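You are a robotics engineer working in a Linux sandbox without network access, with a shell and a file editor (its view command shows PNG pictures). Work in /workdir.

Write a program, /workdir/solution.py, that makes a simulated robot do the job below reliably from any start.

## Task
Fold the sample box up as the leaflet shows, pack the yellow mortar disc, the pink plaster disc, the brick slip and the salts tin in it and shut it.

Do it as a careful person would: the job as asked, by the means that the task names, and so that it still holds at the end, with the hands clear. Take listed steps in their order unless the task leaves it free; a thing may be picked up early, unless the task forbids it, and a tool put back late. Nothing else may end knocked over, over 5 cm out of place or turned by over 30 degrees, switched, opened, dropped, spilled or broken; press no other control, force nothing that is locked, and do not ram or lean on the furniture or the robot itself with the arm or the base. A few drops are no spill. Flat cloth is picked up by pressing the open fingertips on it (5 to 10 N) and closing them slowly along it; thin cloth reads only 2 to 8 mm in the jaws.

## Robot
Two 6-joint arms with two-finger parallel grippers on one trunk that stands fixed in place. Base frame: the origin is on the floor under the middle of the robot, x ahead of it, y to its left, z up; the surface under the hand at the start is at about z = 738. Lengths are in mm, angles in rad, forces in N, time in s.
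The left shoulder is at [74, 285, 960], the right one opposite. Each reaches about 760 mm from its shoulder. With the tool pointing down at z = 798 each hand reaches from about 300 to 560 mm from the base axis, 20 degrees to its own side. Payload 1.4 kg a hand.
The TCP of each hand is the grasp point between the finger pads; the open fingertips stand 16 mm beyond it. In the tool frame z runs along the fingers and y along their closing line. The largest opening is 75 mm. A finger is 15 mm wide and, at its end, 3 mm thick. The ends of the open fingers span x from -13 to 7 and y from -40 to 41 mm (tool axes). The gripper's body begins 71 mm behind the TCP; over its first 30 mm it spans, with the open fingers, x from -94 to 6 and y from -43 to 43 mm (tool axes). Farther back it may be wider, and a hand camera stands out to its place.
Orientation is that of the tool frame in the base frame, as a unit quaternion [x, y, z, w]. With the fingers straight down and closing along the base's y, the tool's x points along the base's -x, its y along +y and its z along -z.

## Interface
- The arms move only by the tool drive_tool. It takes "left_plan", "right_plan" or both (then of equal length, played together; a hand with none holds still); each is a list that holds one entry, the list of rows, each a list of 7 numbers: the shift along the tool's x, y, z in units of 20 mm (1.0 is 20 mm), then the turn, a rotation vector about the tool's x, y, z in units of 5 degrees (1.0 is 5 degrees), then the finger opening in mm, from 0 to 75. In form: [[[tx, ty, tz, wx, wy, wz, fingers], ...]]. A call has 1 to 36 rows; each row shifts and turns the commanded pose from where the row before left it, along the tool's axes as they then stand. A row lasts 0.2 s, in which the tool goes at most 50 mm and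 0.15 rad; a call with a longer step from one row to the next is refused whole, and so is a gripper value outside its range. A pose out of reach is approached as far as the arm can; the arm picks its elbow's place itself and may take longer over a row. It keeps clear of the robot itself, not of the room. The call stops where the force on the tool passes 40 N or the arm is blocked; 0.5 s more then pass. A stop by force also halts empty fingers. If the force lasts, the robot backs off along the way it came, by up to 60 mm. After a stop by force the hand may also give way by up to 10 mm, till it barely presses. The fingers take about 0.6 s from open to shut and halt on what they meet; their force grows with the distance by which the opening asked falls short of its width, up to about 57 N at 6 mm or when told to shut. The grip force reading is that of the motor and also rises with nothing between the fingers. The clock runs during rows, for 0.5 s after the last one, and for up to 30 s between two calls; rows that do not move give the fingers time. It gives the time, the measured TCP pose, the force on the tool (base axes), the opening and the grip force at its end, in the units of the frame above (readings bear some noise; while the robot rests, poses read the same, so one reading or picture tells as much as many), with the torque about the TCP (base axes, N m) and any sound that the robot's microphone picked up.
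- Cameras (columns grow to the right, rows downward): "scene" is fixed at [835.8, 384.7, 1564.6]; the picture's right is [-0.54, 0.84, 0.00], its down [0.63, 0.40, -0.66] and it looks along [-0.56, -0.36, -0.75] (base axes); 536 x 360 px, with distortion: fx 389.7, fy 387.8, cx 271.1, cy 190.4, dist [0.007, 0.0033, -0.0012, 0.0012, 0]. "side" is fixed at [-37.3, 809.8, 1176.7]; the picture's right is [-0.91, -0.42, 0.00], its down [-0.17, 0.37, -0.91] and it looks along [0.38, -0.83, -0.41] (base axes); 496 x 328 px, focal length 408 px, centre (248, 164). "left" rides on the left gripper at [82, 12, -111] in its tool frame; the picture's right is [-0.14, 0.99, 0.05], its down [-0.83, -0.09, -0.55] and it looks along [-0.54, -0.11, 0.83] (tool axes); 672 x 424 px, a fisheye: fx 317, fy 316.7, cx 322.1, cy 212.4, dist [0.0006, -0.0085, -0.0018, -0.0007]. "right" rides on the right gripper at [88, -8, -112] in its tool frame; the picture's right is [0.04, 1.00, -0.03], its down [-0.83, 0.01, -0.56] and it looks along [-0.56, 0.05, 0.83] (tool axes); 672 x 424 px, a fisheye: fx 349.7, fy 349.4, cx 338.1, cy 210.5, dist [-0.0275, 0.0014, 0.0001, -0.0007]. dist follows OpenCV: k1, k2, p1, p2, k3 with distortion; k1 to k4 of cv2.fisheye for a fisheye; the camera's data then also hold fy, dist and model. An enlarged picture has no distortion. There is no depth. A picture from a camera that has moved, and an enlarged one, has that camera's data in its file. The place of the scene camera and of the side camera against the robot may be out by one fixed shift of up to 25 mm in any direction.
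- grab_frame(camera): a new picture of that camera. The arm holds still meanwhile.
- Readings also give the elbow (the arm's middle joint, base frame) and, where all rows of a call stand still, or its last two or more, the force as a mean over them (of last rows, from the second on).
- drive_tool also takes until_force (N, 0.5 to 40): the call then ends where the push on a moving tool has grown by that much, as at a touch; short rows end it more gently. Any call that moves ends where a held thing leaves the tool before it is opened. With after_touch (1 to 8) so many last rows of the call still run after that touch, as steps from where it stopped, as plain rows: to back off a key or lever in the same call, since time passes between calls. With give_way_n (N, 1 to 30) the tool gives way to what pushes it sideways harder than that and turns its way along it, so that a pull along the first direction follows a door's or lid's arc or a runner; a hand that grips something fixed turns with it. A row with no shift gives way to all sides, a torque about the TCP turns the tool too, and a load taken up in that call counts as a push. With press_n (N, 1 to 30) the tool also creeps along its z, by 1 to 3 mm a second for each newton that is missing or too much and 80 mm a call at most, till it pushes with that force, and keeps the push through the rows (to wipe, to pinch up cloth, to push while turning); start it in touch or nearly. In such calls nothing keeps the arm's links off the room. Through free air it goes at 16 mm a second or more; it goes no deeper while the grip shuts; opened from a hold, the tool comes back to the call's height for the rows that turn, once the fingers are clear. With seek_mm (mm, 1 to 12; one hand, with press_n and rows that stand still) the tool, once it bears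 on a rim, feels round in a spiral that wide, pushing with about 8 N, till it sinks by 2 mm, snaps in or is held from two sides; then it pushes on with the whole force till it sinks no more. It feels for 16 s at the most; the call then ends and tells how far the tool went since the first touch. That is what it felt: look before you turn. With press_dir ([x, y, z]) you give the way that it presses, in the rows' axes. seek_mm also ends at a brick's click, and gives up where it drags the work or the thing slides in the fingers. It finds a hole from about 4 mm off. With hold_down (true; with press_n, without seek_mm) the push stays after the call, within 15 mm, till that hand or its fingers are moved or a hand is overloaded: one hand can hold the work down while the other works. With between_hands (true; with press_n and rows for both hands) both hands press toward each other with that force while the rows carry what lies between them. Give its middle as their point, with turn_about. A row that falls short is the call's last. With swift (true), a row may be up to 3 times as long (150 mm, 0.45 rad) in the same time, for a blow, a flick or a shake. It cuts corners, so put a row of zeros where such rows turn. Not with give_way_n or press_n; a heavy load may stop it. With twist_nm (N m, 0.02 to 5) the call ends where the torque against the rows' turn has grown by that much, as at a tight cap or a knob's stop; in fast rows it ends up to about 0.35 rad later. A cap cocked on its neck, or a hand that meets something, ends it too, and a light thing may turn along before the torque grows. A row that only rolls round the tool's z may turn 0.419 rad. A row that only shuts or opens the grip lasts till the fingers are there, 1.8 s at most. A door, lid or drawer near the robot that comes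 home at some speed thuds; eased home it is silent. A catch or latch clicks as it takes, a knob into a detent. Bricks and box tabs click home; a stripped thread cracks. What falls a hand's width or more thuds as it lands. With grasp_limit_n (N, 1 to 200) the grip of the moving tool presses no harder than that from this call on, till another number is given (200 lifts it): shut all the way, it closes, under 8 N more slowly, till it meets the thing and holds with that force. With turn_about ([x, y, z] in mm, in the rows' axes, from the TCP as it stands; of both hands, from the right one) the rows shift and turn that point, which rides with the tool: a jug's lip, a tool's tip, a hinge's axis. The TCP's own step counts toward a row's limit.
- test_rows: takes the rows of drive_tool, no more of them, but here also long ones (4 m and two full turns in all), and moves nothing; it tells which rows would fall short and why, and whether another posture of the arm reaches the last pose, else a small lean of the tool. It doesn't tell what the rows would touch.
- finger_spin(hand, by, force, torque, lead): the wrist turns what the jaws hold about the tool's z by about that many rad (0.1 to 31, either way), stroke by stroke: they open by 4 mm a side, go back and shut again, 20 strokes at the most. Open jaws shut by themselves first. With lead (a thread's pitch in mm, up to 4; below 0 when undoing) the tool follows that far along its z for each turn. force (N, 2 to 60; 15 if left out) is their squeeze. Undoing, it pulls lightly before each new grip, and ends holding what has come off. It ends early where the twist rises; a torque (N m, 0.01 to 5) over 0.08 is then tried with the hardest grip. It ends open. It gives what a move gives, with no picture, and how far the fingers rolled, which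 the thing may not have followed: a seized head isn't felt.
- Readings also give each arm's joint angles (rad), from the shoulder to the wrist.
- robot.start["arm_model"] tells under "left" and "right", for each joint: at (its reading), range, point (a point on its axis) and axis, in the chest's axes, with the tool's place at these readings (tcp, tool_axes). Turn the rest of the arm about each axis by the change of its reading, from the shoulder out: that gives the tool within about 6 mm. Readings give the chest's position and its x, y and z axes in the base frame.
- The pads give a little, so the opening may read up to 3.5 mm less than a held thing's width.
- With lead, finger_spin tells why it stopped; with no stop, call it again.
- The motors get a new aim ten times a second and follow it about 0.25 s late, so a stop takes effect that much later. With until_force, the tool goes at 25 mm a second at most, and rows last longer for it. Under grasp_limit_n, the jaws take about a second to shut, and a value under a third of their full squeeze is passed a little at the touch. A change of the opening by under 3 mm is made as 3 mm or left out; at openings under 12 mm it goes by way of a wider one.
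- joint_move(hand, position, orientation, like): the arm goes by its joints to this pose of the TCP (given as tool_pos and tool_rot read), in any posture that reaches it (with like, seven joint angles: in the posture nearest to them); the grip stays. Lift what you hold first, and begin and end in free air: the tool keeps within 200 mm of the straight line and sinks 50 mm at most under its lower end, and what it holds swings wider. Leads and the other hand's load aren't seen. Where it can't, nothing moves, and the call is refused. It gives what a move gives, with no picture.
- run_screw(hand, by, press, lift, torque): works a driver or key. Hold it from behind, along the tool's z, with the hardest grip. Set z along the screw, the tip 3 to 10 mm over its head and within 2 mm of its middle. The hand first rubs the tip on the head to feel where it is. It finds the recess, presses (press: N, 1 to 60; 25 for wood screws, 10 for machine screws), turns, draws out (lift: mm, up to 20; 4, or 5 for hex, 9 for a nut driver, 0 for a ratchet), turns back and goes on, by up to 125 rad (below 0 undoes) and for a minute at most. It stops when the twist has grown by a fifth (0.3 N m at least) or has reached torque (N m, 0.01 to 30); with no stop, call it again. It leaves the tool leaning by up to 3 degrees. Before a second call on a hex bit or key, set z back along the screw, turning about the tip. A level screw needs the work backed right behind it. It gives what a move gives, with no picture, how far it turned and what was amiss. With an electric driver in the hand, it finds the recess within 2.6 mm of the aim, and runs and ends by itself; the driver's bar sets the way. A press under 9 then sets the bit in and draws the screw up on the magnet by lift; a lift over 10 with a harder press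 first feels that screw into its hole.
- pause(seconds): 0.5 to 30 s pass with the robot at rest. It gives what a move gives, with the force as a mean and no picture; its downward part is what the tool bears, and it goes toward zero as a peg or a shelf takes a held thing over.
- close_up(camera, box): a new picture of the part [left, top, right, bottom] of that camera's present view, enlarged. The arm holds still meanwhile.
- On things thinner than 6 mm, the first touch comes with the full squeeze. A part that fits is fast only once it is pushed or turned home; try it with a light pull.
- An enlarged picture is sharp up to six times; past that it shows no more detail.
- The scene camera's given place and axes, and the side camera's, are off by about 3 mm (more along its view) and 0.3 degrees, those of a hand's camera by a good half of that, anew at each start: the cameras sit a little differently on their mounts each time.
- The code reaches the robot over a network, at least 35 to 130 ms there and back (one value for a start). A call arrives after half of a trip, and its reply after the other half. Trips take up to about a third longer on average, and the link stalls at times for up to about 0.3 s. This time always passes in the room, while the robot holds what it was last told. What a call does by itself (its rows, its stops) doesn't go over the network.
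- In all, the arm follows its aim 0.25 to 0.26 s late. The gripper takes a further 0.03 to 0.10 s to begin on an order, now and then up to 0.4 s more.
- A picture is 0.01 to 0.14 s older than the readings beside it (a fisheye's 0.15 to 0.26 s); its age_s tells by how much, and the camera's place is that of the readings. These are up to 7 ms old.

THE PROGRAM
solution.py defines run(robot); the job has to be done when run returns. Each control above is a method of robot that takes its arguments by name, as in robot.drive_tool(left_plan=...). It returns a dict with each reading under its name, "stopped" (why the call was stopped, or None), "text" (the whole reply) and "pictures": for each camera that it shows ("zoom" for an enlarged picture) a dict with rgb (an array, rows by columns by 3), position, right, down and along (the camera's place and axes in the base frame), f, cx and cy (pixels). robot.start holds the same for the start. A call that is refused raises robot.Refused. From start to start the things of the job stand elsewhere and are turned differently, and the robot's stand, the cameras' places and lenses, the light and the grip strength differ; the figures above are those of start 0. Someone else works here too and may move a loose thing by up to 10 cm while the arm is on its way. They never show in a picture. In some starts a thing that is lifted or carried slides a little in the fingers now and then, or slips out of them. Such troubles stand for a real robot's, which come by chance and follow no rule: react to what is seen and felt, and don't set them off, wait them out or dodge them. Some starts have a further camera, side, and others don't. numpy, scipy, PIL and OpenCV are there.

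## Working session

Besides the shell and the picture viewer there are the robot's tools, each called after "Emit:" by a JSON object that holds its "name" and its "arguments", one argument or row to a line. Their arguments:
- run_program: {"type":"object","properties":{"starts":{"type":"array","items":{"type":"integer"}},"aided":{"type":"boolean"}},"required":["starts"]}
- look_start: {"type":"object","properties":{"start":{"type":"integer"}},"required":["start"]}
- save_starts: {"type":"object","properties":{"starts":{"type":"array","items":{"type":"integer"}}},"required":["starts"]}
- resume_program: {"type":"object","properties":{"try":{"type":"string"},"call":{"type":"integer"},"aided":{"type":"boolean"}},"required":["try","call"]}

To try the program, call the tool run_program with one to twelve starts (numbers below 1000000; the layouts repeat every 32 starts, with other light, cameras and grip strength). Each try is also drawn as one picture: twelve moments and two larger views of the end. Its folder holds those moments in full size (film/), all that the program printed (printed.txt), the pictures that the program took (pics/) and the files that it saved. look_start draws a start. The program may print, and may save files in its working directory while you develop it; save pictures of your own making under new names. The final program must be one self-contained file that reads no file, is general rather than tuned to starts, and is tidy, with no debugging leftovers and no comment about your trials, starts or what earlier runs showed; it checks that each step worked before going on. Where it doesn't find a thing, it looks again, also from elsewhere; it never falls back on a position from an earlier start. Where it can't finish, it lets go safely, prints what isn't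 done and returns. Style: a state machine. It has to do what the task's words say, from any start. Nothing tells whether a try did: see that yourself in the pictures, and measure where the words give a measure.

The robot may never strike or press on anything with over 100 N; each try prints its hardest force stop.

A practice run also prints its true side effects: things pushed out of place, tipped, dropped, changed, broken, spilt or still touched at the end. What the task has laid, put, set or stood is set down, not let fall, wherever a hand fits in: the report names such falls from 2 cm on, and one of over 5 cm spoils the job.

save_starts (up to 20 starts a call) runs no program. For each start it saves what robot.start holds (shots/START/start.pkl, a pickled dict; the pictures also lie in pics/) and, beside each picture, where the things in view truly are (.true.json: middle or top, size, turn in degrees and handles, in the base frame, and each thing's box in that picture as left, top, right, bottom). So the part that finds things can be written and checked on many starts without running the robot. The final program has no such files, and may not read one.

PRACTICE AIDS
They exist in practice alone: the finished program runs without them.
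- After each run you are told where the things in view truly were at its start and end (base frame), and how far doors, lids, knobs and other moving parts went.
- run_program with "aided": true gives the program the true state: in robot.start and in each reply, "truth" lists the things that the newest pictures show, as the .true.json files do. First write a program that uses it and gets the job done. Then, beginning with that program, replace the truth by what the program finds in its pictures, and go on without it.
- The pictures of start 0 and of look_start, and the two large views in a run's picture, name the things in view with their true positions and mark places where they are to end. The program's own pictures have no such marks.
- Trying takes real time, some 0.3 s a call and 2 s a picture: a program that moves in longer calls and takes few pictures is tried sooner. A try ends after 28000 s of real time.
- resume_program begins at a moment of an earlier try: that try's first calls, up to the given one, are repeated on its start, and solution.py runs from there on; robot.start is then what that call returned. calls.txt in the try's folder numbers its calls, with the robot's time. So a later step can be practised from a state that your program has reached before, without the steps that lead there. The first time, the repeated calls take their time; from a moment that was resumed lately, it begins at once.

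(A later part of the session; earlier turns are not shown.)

Emit:
{"name": "run_program", "arguments": {
  "starts": [7,8,9,10,11,12,17,20,28,29],
  "aided": true
}}

```text
start 7: the program ran to its end; ended at 1354 s after 637 calls; force stops 0; side effects: none; picture: runs/072_start7/film.png
truly, at the start (base frame, mm): sample box middle [293.0, 232.0, 750.0], turned -2.0 degrees; yellow mortar disc middle [326.0, -119.0, 758.0], turned -100.0 degrees; sample box inside top [293.0, 234.0, 752.0], turned -2.0 degrees; pink plaster disc middle [389.0, -104.0, 758.0], turned -73.0 degrees; brick slip middle [466.0, 31.0, 758.0], turned -6.0 degrees; salts tin middle [545.0, 118.0, 759.0], turned -173.0 degrees; sample box right side middle [406.0, 229.0, 750.0], turned to 0.0 degrees (shut 90.0, open 0.0); sample box right front ear middle [403.0, 110.0, 750.0], turned to -0.0 degrees (shut 90.0, open 0.0); sample box front wall middle [290.0, 111.0, 750.0], turned to -0.0 degrees (shut 90.0, open 0.0); sample box wall top middle [289.0, 83.0, 750.0], turned to -0.0 degrees (shut 90.0, open 0.0); sample box right back ear middle [409.0, 349.0, 750.0], turned to 0.0 degrees (shut 90.0, open 0.0); sample box inner wall middle [288.0, 55.0, 750.0], turned to 0.0 degrees (shut 90.0, open 0.0); sample box back wall middle [297.0, 353.0, 750.0], turned to -0.0 degrees (shut 90.0, open 0.0); sample box left side middle [180.0, 236.0, 750.0], turned to 0.0 degrees (shut 90.0, open 0.0); sample box left front ear middle [177.0, 116.0, 750.0], turned to -0.0 degrees (shut 90.0, open 0.0); sample box left back ear middle [184.0, 356.0, 750.0], turned to 0.0 degrees (shut 90.0, open 0.0)
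truly, at the end (base frame, mm): sample box middle [437.0, -72.0, 750.0], turned 9.0 degrees; yellow mortar disc middle [382.0, -25.0, 761.0], turned -90.0 degrees; pink plaster disc middle [399.0, -121.0, 761.0], turned -80.0 degrees; brick slip middle [479.0, -109.0, 761.0], turned 9.0 degrees; salts tin middle [462.0, -19.0, 762.0], turned -179.0 degrees; sample box wall top middle [452.0, -163.0, 802.0], turned to 79.1 degrees (shut 90.0, open 0.0); sample box front wall middle [452.0, -166.0, 776.0], turned to 89.6 degrees (shut 90.0, open 0.0); sample box inner wall middle [451.0, -159.0, 777.0], turned to 100.0 degrees (shut 90.0, open 0.0); sample box lid flap middle [450.0, -155.0, 774.0], turned to 85.4 degrees (shut 90.0, open 0.0); sample box left side middle [350.0, -86.0, 776.0], turned to 90.6 degrees (shut 90.0, open 0.0); sample box left lid wing middle [357.0, -80.0, 778.0], turned to 98.5 degrees (shut 90.0, open 0.0); sample box lid middle [436.0, -65.0, 798.0], turned to 94.4 degrees (shut 90.0, open 0.0); sample box left back ear middle [364.0, 10.0, 775.0], turned to 90.0 degrees (shut 90.0, open 0.0); sample box back wall middle [421.0, 24.0, 776.0], turned to 87.7 degrees (shut 90.0, open 0.0); sample box right lid wing middle [515.0, -54.0, 778.0], turned to 99.8 degrees (shut 90.0, open 0.0); sample box right side middle [523.0, -57.0, 776.0], turned to 90.4 degrees (shut 90.0, open 0.0)
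truly, parts that move: sample box right side turns from 90 (shut) to 0 (open) degrees: 0 at the start, 0 to 160.4 on the way, 90.4 at the end; sample box right front ear turns from 90 (shut) to 0 (open) degrees: -0 at the start, -77.3 to 172 on the way, 89.6 at the end; sample box front wall turns from 90 (shut) to 0 (open) degrees: -0 at the start, -0.1 to 90.7 on the way, 89.6 at the end; sample box wall top turns from 90 (shut) to 0 (open) degrees: -0 at the start, -1 to 97.8 on the way, 79.1 at the end; sample box right back ear turns from 90 (shut) to 0 (open) degrees: 0 at the start, -77.5 to 172 on the way, 89.9 at the end; sample box inner wall turns from 90 (shut) to 0 (open) degrees: 0 at the start, 0 to 111 on the way, 100 at the end; sample box back wall turns from 90 (shut) to 0 (open) degrees: -0 at the start, -0.4 to 90.7 on the way, 87.7 at the end; sample box left side turns from 90 (shut) to 0 (open) degrees: 0 at the start, 0 to 159.5 on the way, 90.6 at the end
While folding the sides: stopped in row 14 (right hand): the arm was blocked; the commanded pose is now the measured one
637 done real=1366 {'ng the sideL': 2, 'packing': 5}

start 8: the program ran to its end; ended at 1174 s after 578 calls; force stops 0; side effects: none; picture: runs/072_start8/film.png
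truly, at the start (base frame, mm): sample box middle [429.0, 143.0, 747.0], turned 26.0 degrees; yellow mortar disc middle [635.0, -102.0, 755.0], turned -23.0 degrees; sample box inside top [428.0, 145.0, 748.0], turned 26.0 degrees; pink plaster disc middle [487.0, -252.0, 755.0], turned -43.0 degrees; brick slip middle [387.0, -112.0, 755.0], turned -109.0 degrees; salts tin middle [292.0, -275.0, 754.0], turned 51.0 degrees; sample box left side middle [326.0, 92.0, 747.0], turned to 0.0 degrees (shut 90.0, open 0.0); sample box left back ear middle [270.0, 206.0, 747.0], turned to 0.0 degrees (shut 90.0, open 0.0); sample box left front ear middle [381.0, -20.0, 747.0], turned to -0.0 degrees (shut 90.0, open 0.0); sample box back wall middle [373.0, 258.0, 747.0], turned to -0.0 degrees (shut 90.0, open 0.0); sample box inner wall middle [512.0, -23.0, 747.0], turned to -0.0 degrees (shut 90.0, open 0.0); sample box wall top middle [499.0, 3.0, 747.0], turned to -0.0 degrees (shut 90.0, open 0.0); sample box front wall middle [486.0, 29.0, 747.0], turned to -0.0 degrees (shut 90.0, open 0.0); sample box left lid wing middle [223.0, 324.0, 747.0], turned to 0.0 degrees (shut 90.0, open 0.0); sample box right side middle [532.0, 194.0, 747.0], turned to 0.0 degrees (shut 90.0, open 0.0); sample box lid middle [319.0, 367.0, 747.0], turned to 0.0 degrees (shut 90.0, open 0.0)
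truly, at the end (base frame, mm): sample box middle [425.0, -125.0, 747.0], turned -2.0 degrees; yellow mortar disc middle [464.0, -65.0, 758.0], turned -6.0 degrees; pink plaster disc middle [464.0, -180.0, 758.0], turned -15.0 degrees; brick slip middle [381.0, -66.0, 758.0], turned -91.0 degrees; salts tin middle [374.0, -178.0, 757.0], turned 65.0 degrees; sample box wall top middle [422.0, -223.0, 800.0], turned to 80.4 degrees (shut 90.0, open 0.0); sample box front wall middle [421.0, -226.0, 773.0], turned to 89.6 degrees (shut 90.0, open 0.0); sample box inner wall middle [422.0, -219.0, 774.0], turned to 98.8 degrees (shut 90.0, open 0.0); sample box lid flap middle [422.0, -214.0, 771.0], turned to 85.6 degrees (shut 90.0, open 0.0); sample box left side middle [336.0, -122.0, 773.0], turned to 90.5 degrees (shut 90.0, open 0.0); sample box left lid wing middle [345.0, -118.0, 776.0], turned to 101.1 degrees (shut 90.0, open 0.0); sample box lid middle [425.0, -118.0, 796.0], turned to 94.2 degrees (shut 90.0, open 0.0); sample box right lid wing middle [506.0, -123.0, 775.0], turned to 99.8 degrees (shut 90.0, open 0.0); sample box right side middle [513.0, -128.0, 773.0], turned to 91.4 degrees (shut 90.0, open 0.0); sample box left back ear middle [369.0, -25.0, 773.0], turned to 89.8 degrees (shut 90.0, open 0.0); sample box back wall middle [428.0, -23.0, 773.0], turned to 87.8 degrees (shut 90.0, open 0.0)
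truly, parts that move: sample box left side turns from 90 (shut) to 0 (open) degrees: 0 at the start, 0 to 160.7 on the way, 90.5 at the end; sample box left back ear turns from 90 (shut) to 0 (open) degrees: 0 at the start, -77.8 to 172 on the way, 89.8 at the end; sample box left front ear turns from 90 (shut) to 0 (open) degrees: -0 at the start, -77.9 to 172 on the way, 89.6 at the end; sample box back wall turns from 90 (shut) to 0 (open) degrees: -0 at the start, -0.3 to 90.7 on the way, 87.8 at the end; sample box inner wall turns from 90 (shut) to 0 (open) degrees: -0 at the start, -0 to 110.6 on the way, 98.8 at the end; sample box wall top turns from 90 (shut) to 0 (open) degrees: -0 at the start, -0.1 to 97.6 on the way, 80.4 at the end; sample box front wall turns from 90 (shut) to 0 (open) degrees: -0 at the start, -0.1 to 90.7 on the way, 89.6 at the end; sample box left lid wing turns from 90 (shut) to 0 (open) degrees: 0 at the start, 0 to 169.9 on the way, 101.1 at the end
578 done real=1156 {'packing': 6}

start 9: the program ran to its end; ended at 1579 s after 798 calls; force stops 1, the hardest at 40 N; side effects: none; picture: runs/072_start9/film.png
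truly, at the start (base frame, mm): sample box middle [485.0, -46.0, 750.0], turned 9.0 degrees; yellow mortar disc middle [432.0, -298.0, 758.0], turned -17.0 degrees; sample box inside top [485.0, -45.0, 752.0], turned 9.0 degrees; pink plaster disc middle [287.0, -111.0, 758.0], turned 149.0 degrees; brick slip middle [341.0, -335.0, 759.0], turned 45.0 degrees; salts tin middle [347.0, -221.0, 758.0], turned 52.0 degrees; sample box left back ear middle [349.0, 47.0, 750.0], turned to 0.0 degrees (shut 90.0, open 0.0); sample box left side middle [366.0, -64.0, 750.0], turned to 0.0 degrees (shut 90.0, open 0.0); sample box left lid wing middle [343.0, 159.0, 750.0], turned to 0.0 degrees (shut 90.0, open 0.0); sample box left front ear middle [383.0, -175.0, 750.0], turned to -0.0 degrees (shut 90.0, open 0.0); sample box back wall middle [468.0, 65.0, 750.0], turned to -0.0 degrees (shut 90.0, open 0.0); sample box lid middle [452.0, 172.0, 750.0], turned to 0.0 degrees (shut 90.0, open 0.0); sample box front wall middle [502.0, -158.0, 750.0], turned to -0.0 degrees (shut 90.0, open 0.0); sample box inner wall middle [511.0, -215.0, 750.0], turned to -0.0 degrees (shut 90.0, open 0.0); sample box wall top middle [506.0, -187.0, 750.0], turned to -0.0 degrees (shut 90.0, open 0.0); sample box lid flap middle [437.0, 273.0, 750.0], turned to 0.0 degrees (shut 90.0, open 0.0)
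truly, at the end (base frame, mm): sample box middle [404.0, -269.0, 750.0], turned -23.0 degrees; yellow mortar disc middle [340.0, -276.0, 761.0], turned -57.0 degrees; sample box inside top [404.0, -268.0, 752.0], turned -23.0 degrees; pink plaster disc middle [371.0, -210.0, 761.0], turned 111.0 degrees; brick slip middle [431.0, -320.0, 762.0], turned -26.0 degrees; salts tin middle [466.0, -251.0, 761.0], turned 26.0 degrees; sample box lid flap middle [455.0, -148.0, 963.0], turned to 45.6 degrees (shut 90.0, open 0.0); sample box left lid wing middle [369.0, -128.0, 871.0], turned to 99.3 degrees (shut 90.0, open 0.0); sample box lid middle [456.0, -144.0, 865.0], turned to 43.0 degrees (shut 90.0, open 0.0); sample box right lid wing middle [528.0, -195.0, 871.0], turned to 102.6 degrees (shut 90.0, open 0.0); sample box wall top middle [371.0, -346.0, 803.0], turned to 79.8 degrees (shut 90.0, open 0.0); sample box left side middle [317.0, -233.0, 777.0], turned to 91.5 degrees (shut 90.0, open 0.0); sample box left back ear middle [375.0, -170.0, 776.0], turned to 94.8 degrees (shut 90.0, open 0.0); sample box inner wall middle [373.0, -343.0, 778.0], turned to 99.2 degrees (shut 90.0, open 0.0); sample box back wall middle [445.0, -171.0, 767.0], turned to 40.3 degrees (shut 90.0, open 0.0); sample box right back ear middle [495.0, -220.0, 776.0], turned to 95.3 degrees (shut 90.0, open 0.0)
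truly, parts that move: sample box left back ear turns from 90 (shut) to 0 (open) degrees: 0 at the start, -56.4 to 172 on the way, 94.8 at the end; sample box left side turns from 90 (shut) to 0 (open) degrees: 0 at the start, 0 to 154 on the way, 91.5 at the end; sample box left lid wing turns from 90 (shut) to 0 (open) degrees: 0 at the start, 0 to 167.6 on the way, 99.3 at the end; sample box left front ear turns from 90 (shut) to 0 (open) degrees: -0 at the start, -49.1 to 172 on the way, 89.6 at the end; sample box back wall turns from 90 (shut) to 0 (open) degrees: -0 at the start, -0.3 to 90.6 on the way, 40.3 at the end; sample box lid turns from 90 (shut) to 0 (open) degrees: 0 at the start, -1.2 to 87.8 on the way, 43 at the end; sample box front wall turns from 90 (shut) to 0 (open) degrees: -0 at the start, -0.1 to 90.7 on the way, 89.6 at the end; sample box inner wall turns from 90 (shut) to 0 (open) degrees: -0 at the start, -0 to 111.3 on the way, 99.2 at the end
While folding the sides: stopped in row 10 (right hand): the force on the tool passed its limit at 40 N (the readings are from after the stop); the commanded pose is now the measured one
While packing the samples: stopped in row 12 (right hand): the held thing left the tool; the commanded pose is now the measured one
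While shutting the lid: the box isn't where it was
While shutting the lid: the box isn't found
While shutting the lid: the box isn't found
While shutting the lid: the box isn't found
While shutting the lid: the box isn't found
While shutting the lid: the box isn't found
798 check real=1614 {'ng the sideL': 2, 'recovering': 8, 'ng the wingR': 2, 'packing': 6, 'ting the lid': 4}

start 10: the program ran to its end; ended at 666 s after 382 calls; force stops 0; side effects: none; picture: runs/072_start10/film.png
truly, at the start (base frame, mm): sample box middle [485.0, 269.0, 747.0], turned 14.0 degrees; yellow mortar disc middle [704.0, 51.0, 754.0], turned -86.0 degrees; sample box inside top [485.0, 270.0, 748.0], turned 14.0 degrees; pink plaster disc middle [478.0, -128.0, 754.0], turned 21.0 degrees; brick slip middle [542.0, 0.0, 755.0], turned 13.0 degrees; salts tin middle [417.0, 14.0, 755.0], turned 43.0 degrees; sample box left side middle [371.0, 239.0, 747.0], turned to 0.0 degrees (shut 90.0, open 0.0); sample box left front ear middle [400.0, 126.0, 747.0], turned to -0.0 degrees (shut 90.0, open 0.0); sample box left back ear middle [341.0, 353.0, 747.0], turned to 0.0 degrees (shut 90.0, open 0.0); sample box front wall middle [515.0, 154.0, 747.0], turned to -0.0 degrees (shut 90.0, open 0.0); sample box wall top middle [522.0, 126.0, 747.0], turned to -0.0 degrees (shut 90.0, open 0.0); sample box inner wall middle [529.0, 99.0, 747.0], turned to -0.0 degrees (shut 90.0, open 0.0); sample box back wall middle [456.0, 383.0, 747.0], turned to -0.0 degrees (shut 90.0, open 0.0); sample box left lid wing middle [322.0, 469.0, 747.0], turned to 0.0 degrees (shut 90.0, open 0.0); sample box right side middle [600.0, 298.0, 747.0], turned to 0.0 degrees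 (shut 90.0, open 0.0); sample box lid middle [428.0, 492.0, 747.0], turned to 0.0 degrees (shut 90.0, open 0.0)
truly, at the end (base frame, mm): sample box middle [414.0, 178.0, 747.0], turned 1.0 degrees; yellow mortar disc middle [704.0, 51.0, 754.0], turned -86.0 degrees; sample box inside top [414.0, 180.0, 748.0], turned 1.0 degrees; pink plaster disc middle [478.0, -128.0, 754.0], turned 21.0 degrees; brick slip middle [439.0, -227.0, 755.0], turned -14.0 degrees; salts tin middle [539.0, -223.0, 755.0], turned 9.0 degrees; sample box left back ear middle [349.0, 264.0, 772.0], turned to 95.7 degrees (shut 90.0, open 0.0); sample box left side middle [321.0, 177.0, 773.0], turned to 90.1 degrees (shut 90.0, open 0.0); sample box left lid wing middle [303.0, 412.0, 747.0], turned to 0.0 degrees (shut 90.0, open 0.0); sample box back wall middle [413.0, 297.0, 747.0], turned to -0.0 degrees (shut 90.0, open 0.0); sample box lid middle [411.0, 409.0, 747.0], turned to 0.0 degrees (shut 90.0, open 0.0); sample box left front ear middle [350.0, 91.0, 772.0], turned to 95.4 degrees (shut 90.0, open 0.0); sample box right back ear middle [515.0, 295.0, 772.0], turned to -20.4 degrees (shut 90.0, open 0.0); sample box right side middle [507.0, 179.0, 773.0], turned to 90.1 degrees (shut 90.0, open 0.0); sample box lid flap middle [410.0, 518.0, 747.0], turned to 0.0 degrees (shut 90.0, open 0.0); sample box right lid wing middle [520.0, 414.0, 747.0], turned to 0.0 degrees (shut 90.0, open 0.0)
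truly, parts that move: sample box left side turns from 90 (shut) to 0 (open) degrees: 0 at the start, 0 to 154.9 on the way, 90.1 at the end; sample box left front ear turns from 90 (shut) to 0 (open) degrees: -0 at the start, -59.6 to 172 on the way, 95.4 at the end; sample box left back ear turns from 90 (shut) to 0 (open) degrees: 0 at the start, -52.3 to 172 on the way, 95.7 at the end; sample box front wall turns from 90 (shut) to 0 (open) degrees: -0 at the start, -0 to 0.1 on the way, 0 at the end; sample box wall top turns from 90 (shut) to 0 (open) degrees: -0 at the start, -0 to -0 on the way, -0 at the end; sample box inner wall turns from 90 (shut) to 0 (open) degrees: -0 at the start, -0 to -0 on the way, -0 at the end; sample box back wall turns from 90 (shut) to 0 (open) degrees: -0 at the start, -0.1 to 0.1 on the way, -0 at the end; sample box left lid wing turns from 90 (shut) to 0 (open) degrees: 0 at the start, 0 to 0 on the way, 0 at the end
While folding the ears: the box isn't where it was
While folding the ears: the box isn't where it was
While folding the ears: the box isn't where it was
While folding the ears: the box isn't where it was
While folding the ears: the box isn't where it was
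While folding the ears: the box isn't where it was
Giving up: folding the back earR failed 6 times
Not done: folding the ears, locking the front wall, folding the back wall and the flap, folding the wings, placing the box, packing the samples, shutting the lid, taking the hands away
382 done real=605 {'he back earR': 7, 'recovering': 6}

start 11: the program ran to its end; ended at 777 s after 417 calls; force stops 0; side effects: none; picture: runs/072_start11/film.png
truly, at the start (base frame, mm): sample box middle [520.0, 164.0, 751.0], turned 16.0 degrees; yellow mortar disc middle [580.0, -93.0, 759.0], turned 99.0 degrees; sample box inside top [520.0, 165.0, 753.0], turned 16.0 degrees; pink plaster disc middle [405.0, -289.0, 759.0], turned 76.0 degrees; brick slip middle [503.0, -286.0, 759.0], turned -109.0 degrees; salts tin middle [678.0, -231.0, 759.0], turned 142.0 degrees; sample box left side middle [396.0, 128.0, 751.0], turned to 0.0 degrees (shut 90.0, open 0.0); sample box left front ear middle [427.0, 20.0, 751.0], turned to -0.0 degrees (shut 90.0, open 0.0); sample box left back ear middle [366.0, 236.0, 751.0], turned to 0.0 degrees (shut 90.0, open 0.0); sample box left lid wing middle [345.0, 346.0, 751.0], turned to 0.0 degrees (shut 90.0, open 0.0); sample box front wall middle [551.0, 56.0, 751.0], turned to -0.0 degrees (shut 90.0, open 0.0); sample box back wall middle [490.0, 272.0, 751.0], turned to -0.0 degrees (shut 90.0, open 0.0); sample box wall top middle [559.0, 27.0, 751.0], turned to -0.0 degrees (shut 90.0, open 0.0); sample box inner wall middle [567.0, -2.0, 751.0], turned to -0.0 degrees (shut 90.0, open 0.0); sample box lid middle [461.0, 375.0, 751.0], turned to -0.0 degrees (shut 90.0, open 0.0)
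truly, at the end (base frame, mm): sample box middle [459.0, 55.0, 751.0], turned 0.0 degrees; yellow mortar disc middle [408.0, -417.0, 759.0], turned 69.0 degrees; sample box inside top [459.0, 57.0, 753.0], turned 0.0 degrees; pink plaster disc middle [405.0, -289.0, 759.0], turned 76.0 degrees; brick slip middle [503.0, -286.0, 759.0], turned -109.0 degrees; salts tin middle [678.0, -231.0, 759.0], turned 142.0 degrees; sample box left lid wing middle [338.0, 277.0, 753.0], turned to 0.2 degrees (shut 90.0, open 0.0); sample box lid flap middle [457.0, 365.0, 773.0], turned to 61.0 degrees (shut 90.0, open 0.0); sample box left back ear middle [385.0, 138.0, 778.0], turned to 88.3 degrees (shut 90.0, open 0.0); sample box lid middle [458.0, 274.0, 753.0], turned to -0.5 degrees (shut 90.0, open 0.0); sample box back wall middle [458.0, 167.0, 752.0], turned to 1.1 degrees (shut 90.0, open 0.0); sample box left side middle [357.0, 54.0, 778.0], turned to 90.4 degrees (shut 90.0, open 0.0); sample box left front ear middle [388.0, -28.0, 778.0], turned to 89.6 degrees (shut 90.0, open 0.0); sample box right back ear middle [532.0, 135.0, 778.0], turned to 95.3 degrees (shut 90.0, open 0.0); sample box wall top middle [460.0, -27.0, 805.0], turned to 79.9 degrees (shut 90.0, open 0.0); sample box right lid wing middle [577.0, 279.0, 753.0], turned to 0.3 degrees (shut 90.0, open 0.0)
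truly, parts that move: sample box left side turns from 90 (shut) to 0 (open) degrees: 0 at the start, 0 to 160.7 on the way, 90.4 at the end; sample box left front ear turns from 90 (shut) to 0 (open) degrees: -0 at the start, -78 to 172 on the way, 89.6 at the end; sample box left back ear turns from 90 (shut) to 0 (open) degrees: 0 at the start, -77.6 to 158.7 on the way, 88.3 at the end; sample box left lid wing turns from 90 (shut) to 0 (open) degrees: 0 at the start, 0 to 0.2 on the way, 0.2 at the end; sample box front wall turns from 90 (shut) to 0 (open) degrees: -0 at the start, -0.1 to 90.7 on the way, 89.6 at the end; sample box back wall turns from 90 (shut) to 0 (open) degrees: -0 at the start, -0.2 to 75.5 on the way, 1.1 at the end; sample box wall top turns from 90 (shut) to 0 (open) degrees: -0 at the start, -0.5 to 97.3 on the way, 79.9 at the end; sample box inner wall turns from 90 (shut) to 0 (open) degrees: -0 at the start, -0 to 110.8 on the way, 99.2 at the end
While folding the wings: the hands can't do this step anywhere on the table
While folding the wings: the hands can't do this step anywhere on the table
While folding the wings: the hands can't do this step anywhere on the table
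While folding the wings: the hands can't do this step anywhere on the table
While folding the wings: the hands can't do this step anywhere on the table
While folding the wings: the hands can't do this step anywhere on the table
While folding the wings: the hands can't do this step anywhere on the table
Giving up: folding the wingL failed 7 times
Not done: folding the wings, placing the box, packing the samples, shutting the lid, taking the hands away
417 done real=768 {'ng the wingL': 8, 'recovering': 7}

start 12: the program ran to its end; ended at 1214 s after 595 calls; force stops 0; side effects: none; picture: runs/072_start12/film.png
truly, at the start (base frame, mm): sample box middle [509.0, 125.0, 744.0], turned 11.0 degrees; yellow mortar disc middle [351.0, -354.0, 752.0], turned 176.0 degrees; sample box inside top [509.0, 126.0, 746.0], turned 11.0 degrees; pink plaster disc middle [645.0, -230.0, 752.0], turned -19.0 degrees; brick slip middle [445.0, -130.0, 751.0], turned -62.0 degrees; salts tin middle [559.0, -161.0, 753.0], turned -125.0 degrees; sample box left side middle [379.0, 100.0, 744.0], turned to 0.0 degrees (shut 90.0, open 0.0); sample box left front ear middle [401.0, -13.0, 744.0], turned to -0.0 degrees (shut 90.0, open 0.0); sample box left back ear middle [358.0, 210.0, 744.0], turned to 0.0 degrees (shut 90.0, open 0.0); sample box front wall middle [531.0, 14.0, 744.0], turned to -0.0 degrees (shut 90.0, open 0.0); sample box wall top middle [536.0, -15.0, 744.0], turned to -0.0 degrees (shut 90.0, open 0.0); sample box left lid wing middle [348.0, 322.0, 744.0], turned to 0.0 degrees (shut 90.0, open 0.0); sample box inner wall middle [541.0, -43.0, 744.0], turned to -0.0 degrees (shut 90.0, open 0.0); sample box back wall middle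 [488.0, 236.0, 744.0], turned to -0.0 degrees (shut 90.0, open 0.0); sample box lid middle [468.0, 341.0, 744.0], turned to 0.0 degrees (shut 90.0, open 0.0); sample box right side middle [640.0, 149.0, 744.0], turned to 0.0 degrees (shut 90.0, open 0.0)
truly, at the end (base frame, mm): sample box middle [469.0, -76.0, 744.0], turned 0.0 degrees; sample box inside top [469.0, -74.0, 746.0], turned 0.0 degrees; pink plaster disc middle [520.0, -28.0, 755.0], turned 10.0 degrees; brick slip middle [518.0, -112.0, 754.0], turned 0.0 degrees; salts tin middle [403.0, -28.0, 756.0], turned -94.0 degrees; sample box wall top middle [469.0, -159.0, 797.0], turned to 80.0 degrees (shut 90.0, open 0.0); sample box front wall middle [469.0, -163.0, 770.0], turned to 89.5 degrees (shut 90.0, open 0.0); sample box inner wall middle [469.0, -156.0, 772.0], turned to 99.1 degrees (shut 90.0, open 0.0); sample box lid flap middle [469.0, -151.0, 768.0], turned to 85.3 degrees (shut 90.0, open 0.0); sample box left side middle [362.0, -75.0, 770.0], turned to 89.7 degrees (shut 90.0, open 0.0); sample box left lid wing middle [368.0, -71.0, 772.0], turned to 93.1 degrees (shut 90.0, open 0.0); sample box lid middle [469.0, -69.0, 793.0], turned to 94.5 degrees (shut 90.0, open 0.0); sample box left back ear middle [392.0, 8.0, 770.0], turned to 90.1 degrees (shut 90.0, open 0.0); sample box back wall middle [469.0, 12.0, 770.0], turned to 87.8 degrees (shut 90.0, open 0.0); sample box right lid wing middle [567.0, -72.0, 773.0], turned to 101.3 degrees (shut 90.0, open 0.0); sample box right side middle [575.0, -76.0, 770.0], turned to 91.5 degrees (shut 90.0, open 0.0)
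truly, parts that move: sample box left side turns from 90 (shut) to 0 (open) degrees: 0 at the start, 0 to 160.5 on the way, 89.7 at the end; sample box left front ear turns from 90 (shut) to 0 (open) degrees: -0 at the start, -77.6 to 172 on the way, 89.6 at the end; sample box left back ear turns from 90 (shut) to 0 (open) degrees: 0 at the start, -77.5 to 172 on the way, 90.1 at the end; sample box front wall turns from 90 (shut) to 0 (open) degrees: -0 at the start, -0.1 to 90.8 on the way, 89.5 at the end; sample box wall top turns from 90 (shut) to 0 (open) degrees: -0 at the start, -0.9 to 98.6 on the way, 80 at the end; sample box left lid wing turns from 90 (shut) to 0 (open) degrees: 0 at the start, 0 to 157.3 on the way, 93.1 at the end; sample box inner wall turns from 90 (shut) to 0 (open) degrees: -0 at the start, -0 to 110.6 on the way, 99.1 at the end; sample box back wall turns from 90 (shut) to 0 (open) degrees: -0 at the start, -0.5 to 90.7 on the way, 87.8 at the end
While placing the box: the box isn't where it was
595 done real=1231 {'cing the box': 2, 'packing': 5}

start 17: the program ran to its end; ended at 1465 s after 733 calls; force stops 0; side effects: none; picture: runs/072_start17/film.png
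truly, at the start (base frame, mm): sample box middle [538.0, -62.0, 746.0], turned 33.0 degrees; yellow mortar disc middle [669.0, -314.0, 753.0], turned 82.0 degrees; sample box inside top [537.0, -60.0, 747.0], turned 33.0 degrees; pink plaster disc middle [286.0, -341.0, 753.0], turned -72.0 degrees; brick slip middle [437.0, -295.0, 753.0], turned 19.0 degrees; salts tin middle [344.0, -265.0, 753.0], turned 160.0 degrees; sample box left lid wing middle [319.0, 62.0, 746.0], turned to 0.0 degrees (shut 90.0, open 0.0); sample box left back ear middle [372.0, -38.0, 746.0], turned to 0.0 degrees (shut 90.0, open 0.0); sample box lid middle [418.0, 122.0, 746.0], turned to 0.0 degrees (shut 90.0, open 0.0); sample box left side middle [432.0, -130.0, 746.0], turned to 0.0 degrees (shut 90.0, open 0.0); sample box back wall middle [476.0, 32.0, 746.0], turned to -0.0 degrees (shut 90.0, open 0.0); sample box lid flap middle [362.0, 208.0, 746.0], turned to -0.0 degrees (shut 90.0, open 0.0); sample box left front ear middle [492.0, -223.0, 746.0], turned to -0.0 degrees (shut 90.0, open 0.0); sample box right lid wing middle [513.0, 188.0, 746.0], turned to 0.0 degrees (shut 90.0, open 0.0); sample box right back ear middle [583.0, 99.0, 746.0], turned to 0.0 degrees (shut 90.0, open 0.0); sample box front wall middle [599.0, -156.0, 746.0], turned to -0.0 degrees (shut 90.0, open 0.0)
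truly, at the end (base frame, mm): sample box middle [480.0, -219.0, 746.0], turned -19.0 degrees; yellow mortar disc middle [515.0, -284.0, 756.0], turned 33.0 degrees; sample box inside top [480.0, -218.0, 747.0], turned -19.0 degrees; pink plaster disc middle [427.0, -173.0, 756.0], turned -61.0 degrees; brick slip middle [531.0, -195.0, 756.0], turned -21.0 degrees; salts tin middle [409.0, -239.0, 756.0], turned 75.0 degrees; sample box wall top middle [453.0, -295.0, 803.0], turned to 81.7 degrees (shut 90.0, open 0.0); sample box left side middle [387.0, -187.0, 774.0], turned to 89.2 degrees (shut 90.0, open 0.0); sample box front wall middle [452.0, -299.0, 774.0], turned to 89.6 degrees (shut 90.0, open 0.0); sample box inner wall middle [454.0, -292.0, 776.0], turned to 97.5 degrees (shut 90.0, open 0.0); sample box left lid wing middle [421.0, -109.0, 866.0], turned to 93.4 degrees (shut 90.0, open 0.0); sample box lid flap middle [508.0, -139.0, 966.0], turned to 12.0 degrees (shut 90.0, open 0.0); sample box left back ear middle [441.0, -123.0, 775.0], turned to 95.2 degrees (shut 90.0, open 0.0); sample box lid middle [515.0, -118.0, 866.0], turned to 50.8 degrees (shut 90.0, open 0.0); sample box right side middle [571.0, -251.0, 774.0], turned to 91.4 degrees (shut 90.0, open 0.0); sample box right lid wing middle [593.0, -169.0, 866.0], turned to 97.7 degrees (shut 90.0, open 0.0)
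truly, parts that move: sample box left lid wing turns from 90 (shut) to 0 (open) degrees: 0 at the start, 0 to 162.7 on the way, 93.4 at the end; sample box left back ear turns from 90 (shut) to 0 (open) degrees: 0 at the start, -56.7 to 172 on the way, 95.2 at the end; sample box lid turns from 90 (shut) to 0 (open) degrees: 0 at the start, -1.2 to 87.9 on the way, 50.8 at the end; sample box left side turns from 90 (shut) to 0 (open) degrees: 0 at the start, 0 to 154.3 on the way, 89.2 at the end; sample box back wall turns from 90 (shut) to 0 (open) degrees: -0 at the start, -0.3 to 90.6 on the way, 48.9 at the end; sample box lid flap turns from 90 (shut) to 0 (open) degrees: -0 at the start, -10.1 to 119.3 on the way, 12 at the end; sample box left front ear turns from 90 (shut) to 0 (open) degrees: -0 at the start, -48.7 to 172 on the way, 89.6 at the end; sample box right lid wing turns from 90 (shut) to 0 (open) degrees: 0 at the start, 0 to 164.2 on the way, 97.7 at the end
While shutting the lid: the box isn't where it was
Giving up: shutting the lid failed 5 times
Not done: shutting the lid, taking the hands away
733 done real=1556 {'packing': 5, 'ting the lid': 6}

start 20: the program ran to its end; ended at 1416 s after 731 calls; force stops 0; side effects: none; picture: runs/072_start20/film.png
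truly, at the start (base frame, mm): sample box middle [443.0, 61.0, 740.0], turned 7.0 degrees; yellow mortar disc middle [240.0, -47.0, 747.0], turned 73.0 degrees; sample box inside top [443.0, 62.0, 741.0], turned 7.0 degrees; pink plaster disc middle [504.0, -267.0, 747.0], turned 70.0 degrees; brick slip middle [308.0, -179.0, 747.0], turned 107.0 degrees; salts tin middle [200.0, -149.0, 748.0], turned -157.0 degrees; sample box left side middle [316.0, 45.0, 740.0], turned to 0.0 degrees (shut 90.0, open 0.0); sample box left back ear middle [302.0, 160.0, 740.0], turned to 0.0 degrees (shut 90.0, open 0.0); sample box left front ear middle [330.0, -72.0, 740.0], turned to -0.0 degrees (shut 90.0, open 0.0); sample box back wall middle [430.0, 175.0, 740.0], turned to -0.0 degrees (shut 90.0, open 0.0); sample box front wall middle [457.0, -54.0, 740.0], turned to -0.0 degrees (shut 90.0, open 0.0); sample box inner wall middle [463.0, -109.0, 740.0], turned to 0.0 degrees (shut 90.0, open 0.0); sample box wall top middle [460.0, -82.0, 740.0], turned to -0.0 degrees (shut 90.0, open 0.0); sample box left lid wing middle [299.0, 274.0, 740.0], turned to 0.0 degrees (shut 90.0, open 0.0); sample box lid middle [417.0, 285.0, 740.0], turned to 0.0 degrees (shut 90.0, open 0.0); sample box right side middle [571.0, 76.0, 740.0], turned to 0.0 degrees (shut 90.0, open 0.0)
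truly, at the end (base frame, mm): sample box middle [437.0, -107.0, 740.0], turned -14.0 degrees; yellow mortar disc middle [369.0, -83.0, 750.0], turned 89.0 degrees; sample box inside top [438.0, -105.0, 741.0], turned -14.0 degrees; pink plaster disc middle [365.0, -133.0, 750.0], turned 84.0 degrees; brick slip middle [479.0, -157.0, 750.0], turned 165.0 degrees; salts tin middle [493.0, -107.0, 751.0], turned 174.0 degrees; sample box wall top middle [415.0, -192.0, 789.0], turned to 78.3 degrees (shut 90.0, open 0.0); sample box front wall middle [415.0, -195.0, 764.0], turned to 89.6 degrees (shut 90.0, open 0.0); sample box inner wall middle [416.0, -188.0, 766.0], turned to 100.6 degrees (shut 90.0, open 0.0); sample box left lid wing middle [371.0, 24.0, 848.0], turned to 98.7 degrees (shut 90.0, open 0.0); sample box left side middle [336.0, -81.0, 764.0], turned to 88.6 degrees (shut 90.0, open 0.0); sample box lid flap middle [468.0, 12.0, 952.0], turned to -5.7 degrees (shut 90.0, open 0.0); sample box lid middle [469.0, 18.0, 847.0], turned to 68.5 degrees (shut 90.0, open 0.0); sample box right side middle [539.0, -133.0, 764.0], turned to 88.6 degrees (shut 90.0, open 0.0); sample box left back ear middle [382.0, -9.0, 765.0], turned to 103.5 degrees (shut 90.0, open 0.0); sample box back wall middle [466.0, 3.0, 750.0], turned to 25.6 degrees (shut 90.0, open 0.0)
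truly, parts that move: sample box left side turns from 90 (shut) to 0 (open) degrees: 0 at the start, 0 to 160.3 on the way, 88.6 at the end; sample box left back ear turns from 90 (shut) to 0 (open) degrees: 0 at the start, -77.4 to 172 on the way, 103.5 at the end; sample box left front ear turns from 90 (shut) to 0 (open) degrees: -0 at the start, -77.4 to 172 on the way, 89.9 at the end; sample box back wall turns from 90 (shut) to 0 (open) degrees: -0 at the start, -0.4 to 90.7 on the way, 25.6 at the end; sample box front wall turns from 90 (shut) to 0 (open) degrees: -0 at the start, -0.1 to 90.9 on the way, 89.6 at the end; sample box inner wall turns from 90 (shut) to 0 (open) degrees: 0 at the start, 0 to 110.9 on the way, 100.6 at the end; sample box wall top turns from 90 (shut) to 0 (open) degrees: -0 at the start, -0.3 to 98.5 on the way, 78.3 at the end; sample box left lid wing turns from 90 (shut) to 0 (open) degrees: 0 at the start, 0 to 165.8 on the way, 98.7 at the end
While packing the samples: stopped in row 5 (right hand): the arm was blocked; the commanded pose is now the measured one
While shutting the lid: the box isn't where it was
While shutting the lid: the box isn't where it was
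Giving up: shutting the lid failed 5 times
Not done: shutting the lid, taking the hands away
731 done real=1487 {'packing': 6, 'recovering': 3, 'ting the lid': 6}

start 28: the program ran to its end; ended at 1210 s after 624 calls; force stops 0; side effects: none; picture: runs/072_start28/film.png
truly, at the start (base frame, mm): sample box middle [427.0, 260.0, 748.0], turned 33.0 degrees; yellow mortar disc middle [389.0, -39.0, 756.0], turned 70.0 degrees; sample box inside top [426.0, 261.0, 750.0], turned 33.0 degrees; pink plaster disc middle [522.0, -31.0, 756.0], turned 54.0 degrees; brick slip middle [563.0, -130.0, 757.0], turned 18.0 degrees; salts tin middle [640.0, 63.0, 757.0], turned 131.0 degrees; sample box left side middle [329.0, 195.0, 748.0], turned to 0.0 degrees (shut 90.0, open 0.0); sample box left back ear middle [265.0, 293.0, 748.0], turned to 0.0 degrees (shut 90.0, open 0.0); sample box back wall middle [361.0, 360.0, 748.0], turned to -0.0 degrees (shut 90.0, open 0.0); sample box left front ear middle [392.0, 100.0, 748.0], turned to -0.0 degrees (shut 90.0, open 0.0); sample box front wall middle [493.0, 160.0, 748.0], turned to -0.0 degrees (shut 90.0, open 0.0); sample box right side middle [525.0, 324.0, 748.0], turned to -0.0 degrees (shut 90.0, open 0.0); sample box right back ear middle [460.0, 421.0, 748.0], turned to 0.0 degrees (shut 90.0, open 0.0); sample box left lid wing middle [207.0, 400.0, 748.0], turned to 0.0 degrees (shut 90.0, open 0.0); sample box lid middle [298.0, 456.0, 748.0], turned to 0.0 degrees (shut 90.0, open 0.0); sample box wall top middle [510.0, 133.0, 748.0], turned to -0.0 degrees (shut 90.0, open 0.0)
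truly, at the end (base frame, mm): sample box middle [437.0, -52.0, 748.0], turned 0.0 degrees; brick slip middle [474.0, -10.0, 760.0], turned 1.0 degrees; salts tin middle [396.0, -87.0, 760.0], turned 140.0 degrees; sample box wall top middle [438.0, -139.0, 807.0], turned to 80.3 degrees (shut 90.0, open 0.0); sample box front wall middle [438.0, -143.0, 778.0], turned to 89.6 degrees (shut 90.0, open 0.0); sample box inner wall middle [438.0, -136.0, 779.0], turned to 98.9 degrees (shut 90.0, open 0.0); sample box lid flap middle [438.0, -131.0, 775.0], turned to 85.8 degrees (shut 90.0, open 0.0); sample box left side middle [349.0, -52.0, 778.0], turned to 89.6 degrees (shut 90.0, open 0.0); sample box left lid wing middle [358.0, -48.0, 781.0], turned to 101.5 degrees (shut 90.0, open 0.0); sample box left back ear middle [378.0, 35.0, 778.0], turned to 90.3 degrees (shut 90.0, open 0.0); sample box lid middle [437.0, -45.0, 803.0], turned to 94.0 degrees (shut 90.0, open 0.0); sample box back wall middle [437.0, 39.0, 778.0], turned to 88.2 degrees (shut 90.0, open 0.0); sample box right back ear middle [494.0, 36.0, 777.0], turned to 89.6 degrees (shut 90.0, open 0.0); sample box right lid wing middle [518.0, -47.0, 780.0], turned to 96.8 degrees (shut 90.0, open 0.0); sample box right side middle [524.0, -51.0, 778.0], turned to 91.2 degrees (shut 90.0, open 0.0)
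truly, parts that move: sample box left side turns from 90 (shut) to 0 (open) degrees: 0 at the start, 0 to 158.4 on the way, 89.6 at the end; sample box left back ear turns from 90 (shut) to 0 (open) degrees: 0 at the start, -64 to 172 on the way, 90.3 at the end; sample box back wall turns from 90 (shut) to 0 (open) degrees: -0 at the start, -0.5 to 90.4 on the way, 88.2 at the end; sample box left front ear turns from 90 (shut) to 0 (open) degrees: -0 at the start, -70.3 to 172 on the way, 89.6 at the end; sample box front wall turns from 90 (shut) to 0 (open) degrees: -0 at the start, -0.1 to 90.6 on the way, 89.6 at the end; sample box right side turns from 90 (shut) to 0 (open) degrees: -0 at the start, -0 to 160.8 on the way, 91.2 at the end; sample box right back ear turns from 90 (shut) to 0 (open) degrees: 0 at the start, -77.7 to 158.7 on the way, 89.6 at the end; sample box left lid wing turns from 90 (shut) to 0 (open) degrees: 0 at the start, 0 to 171.4 on the way, 101.5 at the end
While folding the wings: the finger lost the panel
While packing the samples: the brick slip is out of reach
624 done real=1219 {'ng the wingR': 2, 'recovering': 2, 'packing': 6}

start 29: the program ran to its end; ended at 1526 s after 795 calls; force stops 0; side effects: none; picture: runs/072_start29/film.png
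truly, at the start (base frame, mm): sample box middle [419.0, 216.0, 740.0], turned -15.0 degrees; yellow mortar disc middle [539.0, -47.0, 748.0], turned -170.0 degrees; sample box inside top [420.0, 218.0, 742.0], turned -15.0 degrees; pink plaster disc middle [609.0, 36.0, 748.0], turned 161.0 degrees; brick slip middle [379.0, -100.0, 747.0], turned 4.0 degrees; salts tin middle [577.0, -208.0, 748.0], turned -33.0 degrees; sample box front wall middle [389.0, 106.0, 740.0], turned to -0.0 degrees (shut 90.0, open 0.0); sample box wall top middle [381.0, 77.0, 740.0], turned to -0.0 degrees (shut 90.0, open 0.0); sample box left front ear middle [261.0, 138.0, 740.0], turned to -0.0 degrees (shut 90.0, open 0.0); sample box inner wall middle [373.0, 49.0, 740.0], turned to -0.0 degrees (shut 90.0, open 0.0); sample box left side middle [291.0, 251.0, 740.0], turned to 0.0 degrees (shut 90.0, open 0.0); sample box right front ear middle [516.0, 68.0, 740.0], turned to -0.0 degrees (shut 90.0, open 0.0); sample box right side middle [547.0, 181.0, 740.0], turned to 0.0 degrees (shut 90.0, open 0.0); sample box back wall middle [450.0, 327.0, 740.0], turned to -0.0 degrees (shut 90.0, open 0.0); sample box left back ear middle [322.0, 361.0, 740.0], turned to 0.0 degrees (shut 90.0, open 0.0); sample box right back ear middle [577.0, 291.0, 740.0], turned to 0.0 degrees (shut 90.0, open 0.0)
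truly, at the end (base frame, mm): sample box middle [514.0, -237.0, 740.0], turned -16.0 degrees; yellow mortar disc middle [450.0, -182.0, 751.0], turned -171.0 degrees; sample box inside top [514.0, -236.0, 742.0], turned -16.0 degrees; pink plaster disc middle [559.0, -297.0, 751.0], turned 144.0 degrees; brick slip middle [448.0, -257.0, 750.0], turned -16.0 degrees; salts tin middle [577.0, -221.0, 751.0], turned -23.0 degrees; sample box left lid wing middle [440.0, -132.0, 861.0], turned to 94.9 degrees (shut 90.0, open 0.0); sample box left side middle [412.0, -208.0, 766.0], turned to 91.5 degrees (shut 90.0, open 0.0); sample box wall top middle [490.0, -319.0, 793.0], turned to 79.0 degrees (shut 90.0, open 0.0); sample box lid flap middle [534.0, -167.0, 963.0], turned to 9.8 degrees (shut 90.0, open 0.0); sample box inner wall middle [491.0, -316.0, 768.0], turned to 100.1 degrees (shut 90.0, open 0.0); sample box front wall middle [489.0, -323.0, 766.0], turned to 89.6 degrees (shut 90.0, open 0.0); sample box left back ear middle [463.0, -137.0, 765.0], turned to 95.6 degrees (shut 90.0, open 0.0); sample box lid middle [542.0, -140.0, 862.0], turned to 52.3 degrees (shut 90.0, open 0.0); sample box back wall middle [543.0, -137.0, 761.0], turned to 51.3 degrees (shut 90.0, open 0.0); sample box right lid wing middle [630.0, -187.0, 861.0], turned to 101.0 degrees (shut 90.0, open 0.0)
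truly, parts that move: sample box front wall turns from 90 (shut) to 0 (open) degrees: -0 at the start, -0.1 to 90.8 on the way, 89.6 at the end; sample box wall top turns from 90 (shut) to 0 (open) degrees: -0 at the start, -0.6 to 98.2 on the way, 79 at the end; sample box left front ear turns from 90 (shut) to 0 (open) degrees: -0 at the start, -74.4 to 172 on the way, 89.6 at the end; sample box inner wall turns from 90 (shut) to 0 (open) degrees: -0 at the start, -0 to 110.7 on the way, 100.1 at the end; sample box left side turns from 90 (shut) to 0 (open) degrees: 0 at the start, 0 to 159.5 on the way, 91.5 at the end; sample box right front ear turns from 90 (shut) to 0 (open) degrees: -0 at the start, -78.5 to 172 on the way, 89.6 at the end; sample box right side turns from 90 (shut) to 0 (open) degrees: 0 at the start, 0 to 160.8 on the way, 91.5 at the end; sample box back wall turns from 90 (shut) to 0 (open) degrees: -0 at the start, -0.2 to 90.6 on the way, 51.3 at the end
Giving up: shutting the lid failed 5 times
Not done: shutting the lid, taking the hands away
795 done real=1614 {'packing': 5, 'ting the lid': 6}
```

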